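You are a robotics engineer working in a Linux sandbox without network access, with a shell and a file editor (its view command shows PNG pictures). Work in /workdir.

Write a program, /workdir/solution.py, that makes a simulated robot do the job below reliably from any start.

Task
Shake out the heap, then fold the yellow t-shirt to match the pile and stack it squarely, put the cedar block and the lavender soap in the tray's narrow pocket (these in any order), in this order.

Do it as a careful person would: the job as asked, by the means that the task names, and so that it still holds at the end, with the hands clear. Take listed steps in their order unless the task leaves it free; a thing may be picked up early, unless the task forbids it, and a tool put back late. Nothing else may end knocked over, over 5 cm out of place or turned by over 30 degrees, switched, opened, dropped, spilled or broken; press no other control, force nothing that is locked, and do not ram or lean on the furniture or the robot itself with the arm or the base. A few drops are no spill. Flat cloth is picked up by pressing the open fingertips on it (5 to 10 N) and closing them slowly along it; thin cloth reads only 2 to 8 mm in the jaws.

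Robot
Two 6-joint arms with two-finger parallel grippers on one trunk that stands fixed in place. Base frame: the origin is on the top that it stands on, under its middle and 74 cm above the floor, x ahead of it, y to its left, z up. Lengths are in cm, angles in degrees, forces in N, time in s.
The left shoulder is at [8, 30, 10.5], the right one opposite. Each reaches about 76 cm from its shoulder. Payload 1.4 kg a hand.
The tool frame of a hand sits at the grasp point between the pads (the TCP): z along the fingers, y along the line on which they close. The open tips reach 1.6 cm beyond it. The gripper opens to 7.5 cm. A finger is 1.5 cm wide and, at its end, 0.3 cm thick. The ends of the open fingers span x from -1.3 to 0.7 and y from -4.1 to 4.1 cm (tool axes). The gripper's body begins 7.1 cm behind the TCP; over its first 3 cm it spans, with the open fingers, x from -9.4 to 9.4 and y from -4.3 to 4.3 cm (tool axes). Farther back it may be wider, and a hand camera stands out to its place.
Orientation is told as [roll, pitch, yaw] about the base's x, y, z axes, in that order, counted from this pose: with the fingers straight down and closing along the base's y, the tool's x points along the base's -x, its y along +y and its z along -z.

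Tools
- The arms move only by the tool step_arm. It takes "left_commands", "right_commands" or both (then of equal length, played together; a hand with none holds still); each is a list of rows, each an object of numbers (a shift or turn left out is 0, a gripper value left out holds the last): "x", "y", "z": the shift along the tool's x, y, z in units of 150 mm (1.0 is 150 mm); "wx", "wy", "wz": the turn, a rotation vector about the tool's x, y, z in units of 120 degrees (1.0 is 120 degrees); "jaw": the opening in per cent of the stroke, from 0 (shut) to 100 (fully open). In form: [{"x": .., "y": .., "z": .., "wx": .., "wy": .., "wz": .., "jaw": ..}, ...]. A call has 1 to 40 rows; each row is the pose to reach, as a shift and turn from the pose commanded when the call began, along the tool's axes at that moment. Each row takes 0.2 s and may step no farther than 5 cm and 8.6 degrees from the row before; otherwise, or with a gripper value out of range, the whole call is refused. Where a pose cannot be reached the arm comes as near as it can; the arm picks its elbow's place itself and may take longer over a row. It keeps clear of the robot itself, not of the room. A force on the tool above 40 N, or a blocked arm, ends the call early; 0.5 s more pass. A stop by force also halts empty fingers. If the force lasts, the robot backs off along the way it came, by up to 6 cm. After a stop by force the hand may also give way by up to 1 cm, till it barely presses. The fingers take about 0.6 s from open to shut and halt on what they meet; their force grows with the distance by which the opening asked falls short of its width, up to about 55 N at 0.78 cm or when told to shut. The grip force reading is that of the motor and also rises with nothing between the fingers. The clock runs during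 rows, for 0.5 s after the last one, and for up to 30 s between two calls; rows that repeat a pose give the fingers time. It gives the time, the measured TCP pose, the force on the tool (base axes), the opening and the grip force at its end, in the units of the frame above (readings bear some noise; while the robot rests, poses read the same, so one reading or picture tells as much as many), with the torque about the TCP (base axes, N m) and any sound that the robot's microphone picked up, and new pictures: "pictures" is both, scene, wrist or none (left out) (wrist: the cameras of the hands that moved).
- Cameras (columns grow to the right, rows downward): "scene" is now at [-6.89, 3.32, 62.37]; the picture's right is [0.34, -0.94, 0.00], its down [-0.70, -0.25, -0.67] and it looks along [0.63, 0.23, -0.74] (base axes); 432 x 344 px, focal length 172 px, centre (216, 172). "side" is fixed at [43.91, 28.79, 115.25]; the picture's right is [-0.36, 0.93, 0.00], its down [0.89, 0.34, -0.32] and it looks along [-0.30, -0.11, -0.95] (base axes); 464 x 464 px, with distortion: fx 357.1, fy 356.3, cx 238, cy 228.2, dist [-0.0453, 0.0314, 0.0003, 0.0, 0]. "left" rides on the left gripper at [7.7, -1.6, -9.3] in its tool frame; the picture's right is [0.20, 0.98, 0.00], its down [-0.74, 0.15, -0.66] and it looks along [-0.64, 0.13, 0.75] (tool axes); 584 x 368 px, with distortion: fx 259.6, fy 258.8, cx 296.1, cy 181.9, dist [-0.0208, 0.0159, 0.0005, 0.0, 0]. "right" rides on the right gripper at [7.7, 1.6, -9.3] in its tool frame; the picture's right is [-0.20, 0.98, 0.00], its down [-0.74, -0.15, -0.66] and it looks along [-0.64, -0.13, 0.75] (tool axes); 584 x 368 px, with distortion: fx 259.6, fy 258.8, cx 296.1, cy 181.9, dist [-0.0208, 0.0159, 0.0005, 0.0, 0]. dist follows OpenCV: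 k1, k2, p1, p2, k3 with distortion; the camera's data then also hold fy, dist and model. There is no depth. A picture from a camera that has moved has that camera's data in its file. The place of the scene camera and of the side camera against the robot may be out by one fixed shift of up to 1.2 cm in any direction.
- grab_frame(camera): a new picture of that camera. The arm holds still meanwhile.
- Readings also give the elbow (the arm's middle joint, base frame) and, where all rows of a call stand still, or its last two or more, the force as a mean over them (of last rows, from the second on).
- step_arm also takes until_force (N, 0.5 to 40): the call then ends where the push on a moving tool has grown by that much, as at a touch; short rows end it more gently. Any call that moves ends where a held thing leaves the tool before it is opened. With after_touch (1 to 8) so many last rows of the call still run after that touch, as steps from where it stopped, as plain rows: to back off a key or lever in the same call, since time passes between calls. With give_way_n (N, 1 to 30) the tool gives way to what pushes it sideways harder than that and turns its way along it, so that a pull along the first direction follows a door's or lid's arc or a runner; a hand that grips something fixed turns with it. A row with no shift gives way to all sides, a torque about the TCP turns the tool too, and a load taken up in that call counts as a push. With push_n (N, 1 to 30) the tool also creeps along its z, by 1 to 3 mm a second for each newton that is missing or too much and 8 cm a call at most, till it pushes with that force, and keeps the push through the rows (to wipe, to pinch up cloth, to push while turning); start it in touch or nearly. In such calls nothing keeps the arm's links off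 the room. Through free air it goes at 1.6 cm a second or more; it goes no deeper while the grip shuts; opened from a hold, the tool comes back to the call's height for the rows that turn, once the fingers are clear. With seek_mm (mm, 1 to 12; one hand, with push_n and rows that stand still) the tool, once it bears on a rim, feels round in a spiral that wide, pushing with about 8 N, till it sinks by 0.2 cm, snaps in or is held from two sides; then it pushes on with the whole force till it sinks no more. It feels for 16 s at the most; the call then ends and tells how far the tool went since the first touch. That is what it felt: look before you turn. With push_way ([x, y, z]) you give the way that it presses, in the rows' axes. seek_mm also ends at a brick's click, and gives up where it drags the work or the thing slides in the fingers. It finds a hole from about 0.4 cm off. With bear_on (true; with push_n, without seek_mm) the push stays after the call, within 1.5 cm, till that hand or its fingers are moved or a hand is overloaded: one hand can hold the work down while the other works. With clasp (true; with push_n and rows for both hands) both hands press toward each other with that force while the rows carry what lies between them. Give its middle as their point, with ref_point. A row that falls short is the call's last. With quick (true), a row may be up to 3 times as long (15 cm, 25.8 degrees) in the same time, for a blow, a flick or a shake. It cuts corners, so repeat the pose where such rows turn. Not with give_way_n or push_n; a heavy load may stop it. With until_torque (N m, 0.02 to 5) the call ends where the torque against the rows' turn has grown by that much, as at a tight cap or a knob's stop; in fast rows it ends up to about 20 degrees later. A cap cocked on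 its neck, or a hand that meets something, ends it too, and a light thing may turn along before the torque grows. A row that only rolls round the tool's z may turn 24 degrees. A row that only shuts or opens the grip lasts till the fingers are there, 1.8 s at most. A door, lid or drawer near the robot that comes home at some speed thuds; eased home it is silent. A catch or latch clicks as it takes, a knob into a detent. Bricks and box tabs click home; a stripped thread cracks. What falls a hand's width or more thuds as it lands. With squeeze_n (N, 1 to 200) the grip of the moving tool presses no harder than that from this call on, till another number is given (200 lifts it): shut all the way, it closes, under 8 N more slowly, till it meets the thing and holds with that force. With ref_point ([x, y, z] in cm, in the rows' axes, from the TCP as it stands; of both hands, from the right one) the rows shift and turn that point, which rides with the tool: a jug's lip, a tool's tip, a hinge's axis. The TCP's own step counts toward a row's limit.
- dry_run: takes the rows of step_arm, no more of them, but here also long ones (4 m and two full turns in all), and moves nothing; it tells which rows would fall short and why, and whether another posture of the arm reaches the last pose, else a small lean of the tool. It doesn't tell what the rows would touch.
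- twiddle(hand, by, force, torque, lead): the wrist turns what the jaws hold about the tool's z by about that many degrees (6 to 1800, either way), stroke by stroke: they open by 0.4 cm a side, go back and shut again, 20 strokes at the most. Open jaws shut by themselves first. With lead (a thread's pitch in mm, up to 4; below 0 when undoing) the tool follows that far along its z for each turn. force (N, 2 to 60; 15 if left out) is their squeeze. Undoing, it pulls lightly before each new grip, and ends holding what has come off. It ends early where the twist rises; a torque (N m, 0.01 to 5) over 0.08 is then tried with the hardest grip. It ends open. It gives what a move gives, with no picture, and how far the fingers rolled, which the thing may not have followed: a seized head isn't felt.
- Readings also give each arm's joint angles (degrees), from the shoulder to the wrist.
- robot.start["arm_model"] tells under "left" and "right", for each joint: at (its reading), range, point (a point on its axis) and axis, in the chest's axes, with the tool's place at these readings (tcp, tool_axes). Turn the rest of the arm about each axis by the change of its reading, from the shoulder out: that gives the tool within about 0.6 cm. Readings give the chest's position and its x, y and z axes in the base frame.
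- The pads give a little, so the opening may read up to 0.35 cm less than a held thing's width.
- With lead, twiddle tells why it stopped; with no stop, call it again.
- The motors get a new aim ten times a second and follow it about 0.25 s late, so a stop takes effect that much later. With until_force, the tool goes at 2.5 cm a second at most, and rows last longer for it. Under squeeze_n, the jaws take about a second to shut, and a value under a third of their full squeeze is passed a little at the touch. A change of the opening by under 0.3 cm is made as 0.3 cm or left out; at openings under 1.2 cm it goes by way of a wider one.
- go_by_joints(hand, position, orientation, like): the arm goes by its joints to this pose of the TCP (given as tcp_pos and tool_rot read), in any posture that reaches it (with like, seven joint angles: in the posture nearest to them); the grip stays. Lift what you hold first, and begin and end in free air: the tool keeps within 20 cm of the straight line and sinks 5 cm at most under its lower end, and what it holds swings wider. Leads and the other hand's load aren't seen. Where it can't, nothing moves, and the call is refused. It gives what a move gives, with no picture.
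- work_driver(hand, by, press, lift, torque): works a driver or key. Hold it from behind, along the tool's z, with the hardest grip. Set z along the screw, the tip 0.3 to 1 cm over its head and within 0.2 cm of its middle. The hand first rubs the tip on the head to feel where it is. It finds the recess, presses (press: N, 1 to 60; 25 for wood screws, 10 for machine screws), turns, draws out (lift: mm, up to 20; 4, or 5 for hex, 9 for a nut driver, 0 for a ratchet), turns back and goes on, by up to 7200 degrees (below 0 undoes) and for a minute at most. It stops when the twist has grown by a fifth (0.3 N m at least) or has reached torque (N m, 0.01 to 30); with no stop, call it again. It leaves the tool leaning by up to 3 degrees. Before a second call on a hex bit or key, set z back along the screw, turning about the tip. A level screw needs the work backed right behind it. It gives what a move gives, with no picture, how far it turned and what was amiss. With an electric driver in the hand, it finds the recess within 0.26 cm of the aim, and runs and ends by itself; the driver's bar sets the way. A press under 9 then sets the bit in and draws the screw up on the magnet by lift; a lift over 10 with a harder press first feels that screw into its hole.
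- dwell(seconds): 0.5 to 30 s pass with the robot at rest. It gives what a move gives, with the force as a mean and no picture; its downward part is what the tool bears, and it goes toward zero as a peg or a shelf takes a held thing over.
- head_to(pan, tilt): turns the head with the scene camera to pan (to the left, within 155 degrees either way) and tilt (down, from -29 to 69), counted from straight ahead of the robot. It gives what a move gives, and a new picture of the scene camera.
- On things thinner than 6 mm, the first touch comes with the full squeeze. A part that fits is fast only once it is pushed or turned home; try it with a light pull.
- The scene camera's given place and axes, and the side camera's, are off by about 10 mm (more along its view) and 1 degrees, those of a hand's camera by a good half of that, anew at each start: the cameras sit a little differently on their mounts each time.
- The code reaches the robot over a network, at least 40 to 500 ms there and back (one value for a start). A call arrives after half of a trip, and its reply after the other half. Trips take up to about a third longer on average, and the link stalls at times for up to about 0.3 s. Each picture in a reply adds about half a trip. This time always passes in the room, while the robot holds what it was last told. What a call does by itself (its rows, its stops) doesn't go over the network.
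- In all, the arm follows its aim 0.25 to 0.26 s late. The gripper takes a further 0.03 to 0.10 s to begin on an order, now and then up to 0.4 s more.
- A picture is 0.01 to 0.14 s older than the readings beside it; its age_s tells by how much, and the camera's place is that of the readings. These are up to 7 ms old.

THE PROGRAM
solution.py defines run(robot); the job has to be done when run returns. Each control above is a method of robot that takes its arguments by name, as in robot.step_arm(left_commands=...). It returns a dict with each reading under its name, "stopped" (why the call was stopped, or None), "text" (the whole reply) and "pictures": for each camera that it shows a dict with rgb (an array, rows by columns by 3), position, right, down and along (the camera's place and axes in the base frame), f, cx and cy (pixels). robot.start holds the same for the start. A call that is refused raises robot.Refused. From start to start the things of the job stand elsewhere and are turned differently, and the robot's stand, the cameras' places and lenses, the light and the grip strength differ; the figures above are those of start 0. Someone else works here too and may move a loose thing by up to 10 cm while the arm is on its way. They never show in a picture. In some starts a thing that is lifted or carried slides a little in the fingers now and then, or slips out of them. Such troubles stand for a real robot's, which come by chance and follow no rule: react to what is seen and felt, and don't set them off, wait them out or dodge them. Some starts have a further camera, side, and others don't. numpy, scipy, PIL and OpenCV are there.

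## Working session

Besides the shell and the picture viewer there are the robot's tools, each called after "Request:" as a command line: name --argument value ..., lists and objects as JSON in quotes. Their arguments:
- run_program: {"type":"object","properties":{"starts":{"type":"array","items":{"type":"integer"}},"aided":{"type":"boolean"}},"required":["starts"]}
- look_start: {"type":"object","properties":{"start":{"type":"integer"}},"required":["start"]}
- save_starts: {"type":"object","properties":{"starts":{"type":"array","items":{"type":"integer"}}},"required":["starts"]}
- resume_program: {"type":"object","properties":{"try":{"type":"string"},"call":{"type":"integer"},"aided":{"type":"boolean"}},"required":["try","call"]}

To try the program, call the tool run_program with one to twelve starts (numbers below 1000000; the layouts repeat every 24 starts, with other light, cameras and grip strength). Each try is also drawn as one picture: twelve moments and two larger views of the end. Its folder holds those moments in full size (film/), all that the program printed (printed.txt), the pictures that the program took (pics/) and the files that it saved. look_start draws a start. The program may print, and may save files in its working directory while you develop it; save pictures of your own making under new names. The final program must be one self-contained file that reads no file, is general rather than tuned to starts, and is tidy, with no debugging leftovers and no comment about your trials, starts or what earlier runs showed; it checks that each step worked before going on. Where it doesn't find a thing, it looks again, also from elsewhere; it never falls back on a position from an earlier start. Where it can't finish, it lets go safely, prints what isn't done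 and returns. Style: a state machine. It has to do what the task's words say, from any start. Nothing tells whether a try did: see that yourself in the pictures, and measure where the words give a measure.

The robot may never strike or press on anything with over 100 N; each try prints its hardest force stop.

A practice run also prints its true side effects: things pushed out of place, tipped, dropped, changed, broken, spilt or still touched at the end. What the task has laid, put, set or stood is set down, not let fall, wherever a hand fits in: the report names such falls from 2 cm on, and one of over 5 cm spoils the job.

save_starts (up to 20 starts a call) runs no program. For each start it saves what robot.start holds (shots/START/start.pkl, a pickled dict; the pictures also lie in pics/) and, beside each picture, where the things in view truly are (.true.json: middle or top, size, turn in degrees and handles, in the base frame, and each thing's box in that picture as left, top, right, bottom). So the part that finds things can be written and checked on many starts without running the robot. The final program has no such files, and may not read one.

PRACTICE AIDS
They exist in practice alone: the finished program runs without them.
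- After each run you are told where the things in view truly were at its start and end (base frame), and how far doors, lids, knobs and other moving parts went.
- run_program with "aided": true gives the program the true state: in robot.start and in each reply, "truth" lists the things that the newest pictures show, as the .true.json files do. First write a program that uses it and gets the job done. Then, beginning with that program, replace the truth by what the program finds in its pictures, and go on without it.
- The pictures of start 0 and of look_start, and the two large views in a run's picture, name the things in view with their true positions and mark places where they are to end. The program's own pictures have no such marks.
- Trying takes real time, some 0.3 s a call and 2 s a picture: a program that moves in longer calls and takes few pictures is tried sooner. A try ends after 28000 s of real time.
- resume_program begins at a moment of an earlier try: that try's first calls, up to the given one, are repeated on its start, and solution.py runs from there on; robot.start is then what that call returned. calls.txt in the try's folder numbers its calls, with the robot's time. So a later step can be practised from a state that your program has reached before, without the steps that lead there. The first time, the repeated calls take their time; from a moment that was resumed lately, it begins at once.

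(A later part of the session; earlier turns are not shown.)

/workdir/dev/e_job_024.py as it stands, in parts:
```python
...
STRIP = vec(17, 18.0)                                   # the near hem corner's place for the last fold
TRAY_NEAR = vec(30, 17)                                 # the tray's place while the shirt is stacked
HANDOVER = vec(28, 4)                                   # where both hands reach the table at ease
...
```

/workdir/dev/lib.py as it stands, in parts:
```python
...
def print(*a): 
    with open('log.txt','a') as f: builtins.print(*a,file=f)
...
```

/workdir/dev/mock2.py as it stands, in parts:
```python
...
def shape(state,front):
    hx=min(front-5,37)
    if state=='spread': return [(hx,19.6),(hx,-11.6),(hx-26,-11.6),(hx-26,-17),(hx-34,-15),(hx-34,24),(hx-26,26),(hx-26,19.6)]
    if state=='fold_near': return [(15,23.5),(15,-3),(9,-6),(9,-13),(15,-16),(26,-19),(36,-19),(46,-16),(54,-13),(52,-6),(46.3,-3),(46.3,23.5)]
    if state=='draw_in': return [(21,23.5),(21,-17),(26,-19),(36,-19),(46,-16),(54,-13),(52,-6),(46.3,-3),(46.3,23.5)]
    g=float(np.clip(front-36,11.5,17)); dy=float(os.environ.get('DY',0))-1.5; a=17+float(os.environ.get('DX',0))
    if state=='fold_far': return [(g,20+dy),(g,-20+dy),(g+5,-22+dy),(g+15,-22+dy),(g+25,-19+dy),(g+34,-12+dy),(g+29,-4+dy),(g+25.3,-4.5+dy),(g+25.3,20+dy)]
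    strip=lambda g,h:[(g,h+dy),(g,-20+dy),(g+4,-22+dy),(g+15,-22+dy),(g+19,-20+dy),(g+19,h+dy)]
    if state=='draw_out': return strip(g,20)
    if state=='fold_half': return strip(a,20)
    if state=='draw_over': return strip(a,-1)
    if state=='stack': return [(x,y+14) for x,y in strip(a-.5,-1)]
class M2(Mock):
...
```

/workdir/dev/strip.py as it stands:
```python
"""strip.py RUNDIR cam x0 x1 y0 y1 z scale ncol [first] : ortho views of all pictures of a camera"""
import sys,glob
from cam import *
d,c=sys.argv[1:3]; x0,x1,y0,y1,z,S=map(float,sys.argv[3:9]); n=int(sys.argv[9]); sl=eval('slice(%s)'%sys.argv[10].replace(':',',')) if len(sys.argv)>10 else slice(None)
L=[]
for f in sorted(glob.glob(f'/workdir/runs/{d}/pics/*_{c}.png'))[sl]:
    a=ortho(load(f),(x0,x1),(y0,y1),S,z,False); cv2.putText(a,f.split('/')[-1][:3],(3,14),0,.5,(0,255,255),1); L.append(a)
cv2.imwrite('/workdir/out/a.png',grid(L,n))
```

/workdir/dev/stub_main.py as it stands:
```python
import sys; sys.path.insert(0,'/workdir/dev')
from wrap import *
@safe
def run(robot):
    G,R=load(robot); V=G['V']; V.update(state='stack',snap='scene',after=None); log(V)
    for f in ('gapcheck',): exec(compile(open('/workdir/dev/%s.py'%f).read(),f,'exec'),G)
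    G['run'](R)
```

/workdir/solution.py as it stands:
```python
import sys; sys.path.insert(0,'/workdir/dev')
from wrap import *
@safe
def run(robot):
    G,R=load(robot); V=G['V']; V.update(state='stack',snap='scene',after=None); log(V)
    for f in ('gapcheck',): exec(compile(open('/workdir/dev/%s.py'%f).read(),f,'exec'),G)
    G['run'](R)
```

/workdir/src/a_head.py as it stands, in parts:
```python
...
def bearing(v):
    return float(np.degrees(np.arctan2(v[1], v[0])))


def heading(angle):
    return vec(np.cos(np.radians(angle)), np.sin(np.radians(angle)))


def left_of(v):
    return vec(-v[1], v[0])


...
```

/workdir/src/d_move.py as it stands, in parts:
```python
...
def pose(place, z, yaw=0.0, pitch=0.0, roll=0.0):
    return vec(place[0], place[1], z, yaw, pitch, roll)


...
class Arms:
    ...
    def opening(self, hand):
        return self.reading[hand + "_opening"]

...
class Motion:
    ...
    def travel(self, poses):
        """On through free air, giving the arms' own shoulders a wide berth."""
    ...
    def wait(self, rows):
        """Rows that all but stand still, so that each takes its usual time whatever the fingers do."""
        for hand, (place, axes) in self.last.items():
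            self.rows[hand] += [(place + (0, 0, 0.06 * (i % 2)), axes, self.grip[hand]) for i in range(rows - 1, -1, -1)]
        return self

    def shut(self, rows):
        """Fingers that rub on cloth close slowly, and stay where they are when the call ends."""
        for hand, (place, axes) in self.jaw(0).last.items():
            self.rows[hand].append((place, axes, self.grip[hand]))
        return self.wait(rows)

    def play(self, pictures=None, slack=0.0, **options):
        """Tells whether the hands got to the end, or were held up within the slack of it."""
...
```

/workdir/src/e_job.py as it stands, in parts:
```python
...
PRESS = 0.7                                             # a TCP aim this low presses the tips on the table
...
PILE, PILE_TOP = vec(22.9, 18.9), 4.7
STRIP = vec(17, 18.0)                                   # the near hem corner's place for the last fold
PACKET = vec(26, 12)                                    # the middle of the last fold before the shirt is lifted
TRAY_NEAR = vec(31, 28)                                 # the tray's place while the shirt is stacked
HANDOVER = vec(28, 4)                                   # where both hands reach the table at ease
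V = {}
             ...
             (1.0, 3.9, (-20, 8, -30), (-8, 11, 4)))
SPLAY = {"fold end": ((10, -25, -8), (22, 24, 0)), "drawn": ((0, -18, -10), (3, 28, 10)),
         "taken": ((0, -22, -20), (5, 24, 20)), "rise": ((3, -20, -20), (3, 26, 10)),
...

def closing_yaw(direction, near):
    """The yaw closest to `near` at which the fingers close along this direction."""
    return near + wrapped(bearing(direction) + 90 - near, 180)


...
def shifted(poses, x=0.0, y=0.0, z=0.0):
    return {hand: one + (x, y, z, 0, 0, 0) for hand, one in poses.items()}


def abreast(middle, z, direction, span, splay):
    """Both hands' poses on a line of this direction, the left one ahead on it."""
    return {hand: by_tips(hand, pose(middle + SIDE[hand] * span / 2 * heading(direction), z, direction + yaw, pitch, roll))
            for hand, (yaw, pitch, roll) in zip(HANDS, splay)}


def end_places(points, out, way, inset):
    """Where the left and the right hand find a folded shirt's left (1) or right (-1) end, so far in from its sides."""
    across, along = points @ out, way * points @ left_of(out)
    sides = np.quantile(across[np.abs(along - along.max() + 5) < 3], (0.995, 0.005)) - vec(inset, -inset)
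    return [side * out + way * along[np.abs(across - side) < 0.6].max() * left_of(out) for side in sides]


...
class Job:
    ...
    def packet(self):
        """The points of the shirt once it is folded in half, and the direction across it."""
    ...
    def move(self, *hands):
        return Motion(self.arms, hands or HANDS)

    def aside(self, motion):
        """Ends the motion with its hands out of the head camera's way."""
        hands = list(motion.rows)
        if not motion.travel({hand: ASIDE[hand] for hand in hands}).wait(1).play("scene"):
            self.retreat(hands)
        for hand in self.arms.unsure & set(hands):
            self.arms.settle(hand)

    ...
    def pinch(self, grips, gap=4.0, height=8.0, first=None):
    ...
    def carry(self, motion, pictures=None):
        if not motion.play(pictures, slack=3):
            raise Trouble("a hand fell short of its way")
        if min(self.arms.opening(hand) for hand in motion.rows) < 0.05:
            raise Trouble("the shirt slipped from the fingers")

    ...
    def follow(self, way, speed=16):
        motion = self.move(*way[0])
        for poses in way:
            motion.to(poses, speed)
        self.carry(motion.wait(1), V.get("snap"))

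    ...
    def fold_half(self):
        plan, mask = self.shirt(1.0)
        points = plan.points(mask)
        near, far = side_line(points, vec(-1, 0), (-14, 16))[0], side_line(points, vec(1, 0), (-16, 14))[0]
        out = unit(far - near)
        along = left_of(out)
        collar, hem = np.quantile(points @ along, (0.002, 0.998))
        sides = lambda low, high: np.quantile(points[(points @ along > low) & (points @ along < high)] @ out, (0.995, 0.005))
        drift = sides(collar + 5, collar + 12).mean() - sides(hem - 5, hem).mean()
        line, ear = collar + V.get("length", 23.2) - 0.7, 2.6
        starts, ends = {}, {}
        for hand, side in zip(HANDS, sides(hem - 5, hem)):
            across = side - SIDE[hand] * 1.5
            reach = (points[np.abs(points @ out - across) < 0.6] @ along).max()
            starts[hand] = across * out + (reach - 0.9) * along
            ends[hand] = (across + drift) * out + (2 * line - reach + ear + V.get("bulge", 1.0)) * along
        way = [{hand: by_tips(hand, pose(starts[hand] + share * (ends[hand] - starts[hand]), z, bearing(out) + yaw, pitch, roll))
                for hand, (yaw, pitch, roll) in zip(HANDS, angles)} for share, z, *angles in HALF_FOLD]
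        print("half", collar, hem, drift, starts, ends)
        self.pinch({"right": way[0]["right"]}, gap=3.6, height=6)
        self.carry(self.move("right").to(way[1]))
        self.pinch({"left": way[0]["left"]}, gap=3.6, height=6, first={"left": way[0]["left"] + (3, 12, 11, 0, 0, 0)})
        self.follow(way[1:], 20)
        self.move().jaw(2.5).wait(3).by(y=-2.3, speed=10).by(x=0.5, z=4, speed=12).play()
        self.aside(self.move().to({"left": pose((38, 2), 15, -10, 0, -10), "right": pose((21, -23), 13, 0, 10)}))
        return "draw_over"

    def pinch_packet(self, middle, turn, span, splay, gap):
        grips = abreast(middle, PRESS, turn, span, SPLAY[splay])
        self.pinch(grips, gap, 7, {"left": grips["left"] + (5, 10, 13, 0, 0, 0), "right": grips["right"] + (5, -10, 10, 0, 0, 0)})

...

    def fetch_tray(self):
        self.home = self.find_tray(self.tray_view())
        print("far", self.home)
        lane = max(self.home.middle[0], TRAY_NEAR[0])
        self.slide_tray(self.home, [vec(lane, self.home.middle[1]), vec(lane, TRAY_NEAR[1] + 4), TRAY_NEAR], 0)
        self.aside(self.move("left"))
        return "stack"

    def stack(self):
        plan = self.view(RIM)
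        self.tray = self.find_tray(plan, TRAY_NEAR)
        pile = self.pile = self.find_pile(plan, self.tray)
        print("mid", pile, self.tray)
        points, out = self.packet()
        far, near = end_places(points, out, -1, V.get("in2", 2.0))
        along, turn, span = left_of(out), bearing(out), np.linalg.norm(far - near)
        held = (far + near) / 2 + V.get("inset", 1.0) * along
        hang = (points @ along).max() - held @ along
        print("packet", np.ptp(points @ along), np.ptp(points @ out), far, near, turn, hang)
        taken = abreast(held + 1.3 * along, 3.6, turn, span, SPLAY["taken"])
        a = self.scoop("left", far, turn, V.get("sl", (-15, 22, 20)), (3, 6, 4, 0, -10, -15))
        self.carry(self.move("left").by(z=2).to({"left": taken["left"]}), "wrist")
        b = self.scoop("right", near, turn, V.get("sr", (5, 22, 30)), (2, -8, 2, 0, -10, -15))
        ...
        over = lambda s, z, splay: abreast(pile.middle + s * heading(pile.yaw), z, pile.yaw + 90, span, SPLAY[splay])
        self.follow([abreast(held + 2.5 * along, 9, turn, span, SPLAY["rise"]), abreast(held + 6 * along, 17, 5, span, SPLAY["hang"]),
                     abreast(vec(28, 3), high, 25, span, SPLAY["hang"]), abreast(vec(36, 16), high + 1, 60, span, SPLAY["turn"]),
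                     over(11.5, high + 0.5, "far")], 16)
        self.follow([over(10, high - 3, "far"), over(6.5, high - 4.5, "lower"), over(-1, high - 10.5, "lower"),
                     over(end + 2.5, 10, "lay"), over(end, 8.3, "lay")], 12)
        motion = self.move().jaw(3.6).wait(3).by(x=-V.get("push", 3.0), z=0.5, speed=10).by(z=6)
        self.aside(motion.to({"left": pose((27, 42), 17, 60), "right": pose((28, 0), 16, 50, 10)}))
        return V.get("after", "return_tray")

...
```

```bash
cd /workdir && python3 - <<'EOF'
p='/workdir/src/e_job.py'; s=open(p).read()
def sub(a,b,new):
    global s
    i=s.index(a); j=s.index(b,i); s=s[:i]+new+s[j:]
s=s.replace("PACKET = vec(26, 12)                                    # the middle of the last fold before the shirt is lifted\nTRAY_NEAR = vec(31, 28)  ","TRAY_NEAR = vec(30, 17)  ")
sub('SPLAY = {"fold end"','\n\ndef closing_yaw','''# The same for turning the folded shirt over, with y in place of the share.
TURN_OVER = ((-3, PRESS, (10, -25, -8), (22, 24, 0)),
             (5, 3.5, (3, -20, -12), (10, 27, 8)),
             (14, 7.5, (0, -12, -20), (5, 28, 15)),
             (16, 11, (0, -10, -25), (5, 28, 15)),
             (8, 12, (0, -12, -30), (0, 26, 10)),
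             (-2, 11, (0, -12, -30), (0, 26, 8)),
             (-14, 8, (-12, 0, -30), (-3, 23, 8)),
             (-22, 4.2, (-20, 8, -30), (-8, 11, 4)))
BY_SIDES = {"take": ((-70, 10, -15), (-55, -5, 15)), "hang": ((-70, 25, -15), (-55, 5, 15)),
            "far": ((-70, 20, -15), (-55, 35, 15)), "lay": ((-70, 5, -15), (-55, 0, 15))}
''')
s=s.replace('''        return "draw_over"
''','''        return "turn_over"
''')
sub('    def pinch_packet','    def fetch_tray','''    def turn_over(self):
        """Rolls the shirt over by its last fold. Its loose end stays on the table, so that nothing swings open."""
        points, out = self.packet()
        far, near = end_places(points, out, 1, 1.6)
        span, held = np.linalg.norm(far - near), (far + near) / 2 - V.get("bite", 0.8) * left_of(out)
        print("over", far, near, bearing(out))
        grips = abreast(held, PRESS, bearing(out), span, TURN_OVER[0][2:])
        self.pinch(grips, V.get("gap1", 3.6), 7, {"left": grips["left"] + (5, 10, 13, 0, 0, 0), "right": grips["right"] + (5, -10, 10, 0, 0, 0)})
        way = [abreast(vec(STRIP[0] + self.size[1] / 2, y), z, 0, span, splay) for y, z, *splay in TURN_OVER[1:]]
        if V.get("snap"):
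            self.follow(way[:5], 16)
        self.follow(way[5:] if V.get("snap") else way, 16)
        self.release_flip()
        return V.get("next", "fetch_tray")

''')
s=s.replace('''        self.move().jaw(2.5).wait(3).by(y=-2.3, speed=10).by(x=0.5, z=4, speed=12).play()
        self.aside(self.move().to({"left": pose((38, 2), 15, -10, 0, -10), "right": pose((21, -23), 13, 0, 10)}))
        return "turn_over"
''','''        self.release_flip()
        return "turn_over"

    def release_flip(self):
        """Lets go at the end of a flip to the right, brushing the pinched edge flat."""
        self.move().jaw(2.5).wait(3).by(y=-2.3, speed=10).by(x=0.5, z=4, speed=12).play()
        self.aside(self.move().to({"left": pose((38, 2), 15, -10, 0, -10), "right": pose((21, -23), 13, 0, 10)}))
''')
sub('        far, near = end_places(points, out, -1','        return V.get("after"','''        along, turn = left_of(out), bearing(out)
        collar, fold = np.quantile(points @ along, (0.998, 0.002))
        line = collar - V.get("deep2", 4.8)
        sides = np.quantile(points[np.abs(points @ along - line) < 1] @ out, (0.005, 0.995))
        held, span, hang = line * along + sides.mean() * out, np.ptp(sides) - 2 * V.get("in2", 1.0), line - fold
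        print("packet", collar - fold, sides, held, turn, hang)
        grips = abreast(held, V.get("press2", 0.9), turn, span, V.get("take", BY_SIDES["take"]))
        motion = self.move().jaw(V.get("gap", 5.0)).travel(shifted(grips, z=9)).wait(1).to(shifted(grips, z=4)).to(grips, 6).wait(2)
        motion.play("wrist")
        self.move().shut(4).play("wrist")
        if min(self.arms.opening(hand) for hand in HANDS) < 0.48:
            self.carry(self.move().by(z=5).wait(1), "both")
            return None
        high, end = PILE_TOP + TIPS + hang, (collar - fold) / 2 - hang
        over = lambda s, z, splay: abreast(pile.middle + s * heading(pile.yaw), z, pile.yaw + 90, span, BY_SIDES[splay])
        self.follow([abreast(held - along, 9, turn, span, BY_SIDES["take"]), abreast(held - 4 * along, 16, 8, span, BY_SIDES["hang"]),
                     abreast(vec(28, -7), high, 28, span, BY_SIDES["hang"]), abreast(vec(37, 5), high + 1, 62, span, BY_SIDES["hang"]),
                     over(11.5, high + 0.5, "far")], 16)
        self.follow([over(10, high - 2.5, "far"), over(6.5, high - 4, "far"), over(end + 5, 12.5, "lay"),
                     over(end + 1.5, 9.2, "lay"), over(end, 8.0, "lay")], 12)
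        motion = self.move().jaw(3).wait(4)
        motion.to({hand: motion.pose[hand] + (0, SIDE[hand] * V.get("push", 1.5), 1, 0, 0, 0) for hand in HANDS}, 6).by(z=6)
        self.aside(motion)
''')
open(p,'w').write(s)
p='/workdir/dev/mock2.py'; s=open(p).read()
s=s.replace("if state=='draw_over'","if state=='turn_over'").replace("[(x,y+14) for x,y in strip(a-.5,-1)]","[(x,-27.5-y) for x,y in strip(a,-1)]")
open(p,'w').write(s)
EOF
sed -i "s/V.update(state='[a-z_]*',/V.update(state='turn_over',/" dev/stub_main.py && cp dev/stub_main.py solution.py && python3 dev/mock2.py 4 && cut -c1-200 /tmp/mock_start4/log.txt | grep -v shirt | tail -n +6; sed -n 88,92p runs/025_start196/calls.txt
```

```text
mock time 59.6
over [33.61389871 -2.48217658] [18.05111876 -2.48050324] 0.5120864058013358
[5] step turn_over/pinch t=9.8 real=0 | l [34.2,-2.9,0.7] [-8,25,10] F[1,-1,0] o0.5 g50 | r [17.5,-3.6,0.7] [0,-24,22] F[0,0,-1] o0.5 g50
[6] step turn_over/follow/carry t=13.9 real=0 | l [34.5,-1.2,11.0] [-30,12,0] F[1,-1,0] o0.5 g50 | r [18.0,-2.2,11.0] [8,-26,0] F[0,0,-1] o0.5 g50
[8] step turn_over/follow/carry t=16.2 real=0 | l [34.3,-21.1,4.2] [-32,-11,-20] F[1,-1,0] o0.5 g50 | r [18.4,-22.1,4.2] [4,-11,-8] F[0,0,-1] o0.5 g50
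   gap 4.8 row 0 own -1.0 row 4 of 7
[10] step turn_over/release_flip t=18.3 real=0 | l [34.8,-23.4,8.2] [-38,-16,-18] F[1,-1,0] o2.5 g50 | r [18.8,-24.4,8.2] [4,-11,-8] F[0,0,-1] o2.5 g50
[11] step turn_over/release_flip/aside t=21.6 real=0 | l [24.0,42.0,15.0] [0,0,0] F[1,-1,0] o2.5 g50 | r [24.0,-42.0,15.0] [0,0,0] F[0,0,-1] o2.5 g50
[13] step fetch_tray/tray_view t=23.9 real=1 | l [27.0,-10.0,16.0] [-8,-12,-29] F[1,-1,0] o2.5 g50
[14] head fetch_tray/tray_view/look t=25.1 real=1
far Box(middle=array([24.1, 58.1]), yaw=2.0, size=array([35. , 25.5]), contrast=1)
[16] step fetch_tray/slide_tray t=28.4 real=1 | l [26.1,45.0,2.4] [0,0,2] F[1,-1,0] o4.2 g50
[17] step fetch_tray/slide_tray t=30.3 real=1 | l [26.0,45.7,2.4] [0,0,2] F[1,-1,0] o0.5 g50
[18] step fetch_tray/slide_tray t=35.6 real=1 | l [31.5,4.5,2.4] [0,0,0] F[1,-1,0] o0.5 g50
[19] step fetch_tray/slide_tray t=37.1 real=1 | l [31.5,4.5,2.4] [0,0,0] F[1,-1,0] o0.5 g50
[20] step fetch_tray/slide_tray t=39.2 real=1 | l [31.5,4.5,13.4] [0,0,0] F[1,-1,0] o3.0 g50
[21] step fetch_tray/aside t=40.9 real=1 | l [24.0,42.0,15.0] [0,0,0] F[1,-1,0] o3.0 g50
[23] head stack/look t=42.1 real=1
mid Box(middle=array([33.4, 17. ]), yaw=2.0, size=array([22.9, 18.9]), contrast=1) Box(middle=array([30., 17.]), yaw=2.0, size=array([35. , 25.5]), contrast=1)
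packet 20.95859642337639 [16.32404917 35.07981631] [25.87402672 -8.68491218] 1.1037295930788293 16.15859642337639
[25] step stack t=45.8 real=1 | l [34.5,-8.1,0.9] [-15,-10,-69] F[1,-1,0] o5.0 g50 | r [17.2,-9.2,0.9] [15,5,-54] F[0,0,-1] o5.0 g50
[26] step stack t=47.5 real=1 | l [34.5,-8.1,0.9] [-15,-10,-69] F[1,-1,0] o0.5 g50 | r [17.2,-9.2,0.9] [15,5,-54] F[0,0,-1] o0.5 g50
[27] step stack/follow/carry t=52.8 real=1 | l [44.0,26.0,23.0] [-15,-20,22] F[1,-1,0] o0.5 g50 | r [44.6,8.0,23.0] [16,-42,36] F[0,0,-1] o0.5 g50
[29] step stack/follow/carry t=56.1 real=1 | l [27.2,25.5,8.0] [-15,-5,22] F[1,-1,0] o0.5 g50 | r [28.3,8.1,8.0] [15,0,37] F[0,0,-1] o0.5 g50
[31] step stack/aside t=59.6 real=1 | l [24.0,42.0,15.0] [0,0,0] F[1,-1,0] o3.0 g50 | r [24.0,-42.0,15.0] [0,0,0] F[0,0,-1] o3.0 g50
88 200.8 s grab_frame
89 203.5 s step_arm
90 206.7 s step_arm
91 207.0 s grab_frame
92 211.6 s step_arm
```

Request:
resume_program --try "025_start196" --call 91 --aided true

```text
start 196: the program ran to its end; ended at 270 s after 28 calls; force stops 0; side effects: drawer tray was pushed out of place; tee is still touched; picture: runs/028_start196/film.png
truly, at the start (base frame, cm): yellow t-shirt middle [24.5, 0.6, 3.2], its own corners (two of the hem, then the upper outer ends) [[31.5, 4.3, 0.1], [25.3, 0.6, 0.1], [15.9, 7.5, 0.1], [32.7, -4.1, 0.1]], the middle of its top edge [16.0, -0.8, 0.5], 21% lying open; cedar block middle [32.2, -18.3, 1.0], turned 82.0 degrees; tray's narrow pocket top [9.9, 58.2, 0.4], turned 90.0 degrees; lavender soap middle [24.0, -23.9, 1.0], turned 102.0 degrees; folded t-shirt middle [27.5, 58.3, 3.6], turned 90.0 degrees; folded t-shirt middle [26.7, 58.2, 1.5], turned 89.0 degrees; drawer tray middle [24.1, 58.1, 1.3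], turned 90.0 degrees
truly, at the end (base frame, cm): yellow t-shirt middle [26.7, -15.9, 1.9], its own corners (two of the hem, then the upper outer ends) [[24.2, -8.7, 0.3], [32.7, -6.4, 0.5], [22.8, -13.5, 1.7], [29.3, -11.8, 2.8]], the middle of its top edge [26.9, -5.5, 1.8], 25% lying open; cedar block middle [36.2, -34.8, 1.0], turned 93.0 degrees; tray's narrow pocket top [17.1, 17.6, 0.4], turned 85.0 degrees; lavender soap middle [26.2, -35.0, 1.0], turned 109.0 degrees; folded t-shirt middle [33.9, 16.7, 1.5], turned 85.0 degrees; folded t-shirt middle [34.6, 16.4, 3.6], turned 86.0 degrees; drawer tray middle [31.3, 16.4, 1.3], turned 85.0 degrees
```

```bash
cd /workdir/dev && cut -c1-230 ../runs/028_start196/log.txt | tail -n +6 | grep -v -E "fetch_tray"; python3 strip.py 028_start196 side 8 55 -32 34 3 6.6 3 0:13
```

```text
over [33.75265646 -2.88392061] [18.42969051 -2.88255824] -1.0696603013431245
[5] step turn_over/pinch t=221.7 real=79 | l [34.2,-4.0,3.0] [-11,26,8] F[-1,2,5] o0.63 g55 | r [18.6,-3.6,2.6] [0,-27,21] F[-2,-2,14] o0.8 g10
[6] step turn_over/follow/carry t=225.9 real=123 | l [33.9,-0.8,11.2] [-29,13,0] F[-3,2,-2] o0.62 g55 | r [18.2,-2.0,11.0] [8,-26,0] F[0,4,1] o0.5 g55
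   shirt [[[24.7,-1.5,1.3],[32.1,-1.6,0.2],[21.6,3.7,2.7],[28.5,5.4,2.5]],'neck',[27.8,-0.7,0.2],'open',0.13,'top',10.8]
[8] step turn_over/follow/carry t=228.8 real=155 | l [33.6,-20.9,5.1] [-33,-9,-19] F[-4,5,0] o0.6 g56 | r [19.2,-21.7,4.6] [5,-13,-8] F[0,2,1] o0.5 g55
   shirt [[[23.7,-8.1,0.6],[32.3,-6.8,0.5],[21.9,-13.6,1.6],[29.3,-12.0,3.0]],'neck',[27.2,-5.4,0.3],'open',0.23,'top',4.8]
   gap 4.6 row 0 own -1.0 row 4 of 7
[10] step turn_over/release_flip t=231.8 real=180 | l [34.6,-23.3,7.0] [-37,-15,-18] F[-2,4,-2] o2.51 g0 | r [18.9,-24.4,7.9] [4,-11,-8] F[-1,0,-2] o2.51 g0
[11] step turn_over/release_flip/aside t=235.1 real=185 | l [24.2,42.1,15.0] [0,0,0] F[1,1,0] o2.51 g0 | r [24.0,-41.8,14.9] [0,0,0] F[-2,2,-2] o2.51 g0
   shirt [[[23.7,-8.0,0.6],[32.3,-6.8,0.5],[22.0,-13.5,1.5],[29.3,-11.9,3.0]],'neck',[27.3,-5.4,0.2],'open',0.26,'top',4.5]
   shirt [[[23.7,-8.0,0.6],[32.3,-6.8,0.5],[22.0,-13.5,1.5],[29.3,-11.9,3.0]],'neck',[27.3,-5.4,0.2],'open',0.26,'top',4.5]
far Box(middle=array([24.22199045, 57.786096  ]), yaw=np.float64(-0.5), size=None, contrast=np.float32(0.24019396))
   shirt [[[23.7,-8.0,0.6],[32.3,-6.8,0.5],[22.0,-13.5,1.5],[29.3,-11.9,3.0]],'neck',[27.3,-5.4,0.2],'open',0.26,'top',4.5]
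[23] head stack/view/look t=259.9 real=223
   shirt [[[23.7,-8.0,0.6],[32.3,-6.8,0.5],[22.0,-13.5,1.5],[29.3,-11.9,3.0]],'neck',[27.3,-5.4,0.2],'open',0.26,'top',4.5]
mid Box(middle=array([34.30350407, 16.54914774]), yaw=np.float64(-1.166666666666667), size=array([20.9, 17.4]), contrast=np.float32(0.44842553)) Box(middle=array([31.15707125, 16.40739042]), yaw=np.float64(-4.5), size=None, contra
packet 21.0522695279169 [18.03500586 36.7680363 ] [27.14329167 -9.41405594] -1.639484915586586 16.252269527916898
[25] step stack t=264.4 real=242 | l [35.7,-9.2,2.6] [-14,-12,-72] F[-4,3,4] o4.98 g0 | r [19.0,-8.3,2.9] [18,7,-56] F[-2,-3,13] o4.98 g0
[26] step stack t=267.9 real=282 | l [35.1,-9.5,2.7] [-16,-13,-71] F[-1,2,6] o0.35 g55 | r [19.7,-7.6,2.7] [20,8,-56] F[-1,0,5] o0.41 g55
[27] step stack/carry t=269.5 real=299 | l [34.7,-9.1,4.6] [-16,-13,-71] F[-1,-1,-1] o0.35 g55 | r [19.0,-9.2,5.8] [16,5,-57] F[1,0,-2] o0.41 g54
   shirt [[[24.2,-8.7,0.3],[32.7,-6.4,0.5],[22.8,-13.5,1.7],[29.3,-11.8,2.8]],'neck',[26.9,-5.5,1.8],'open',0.25,'top',7.0]
```

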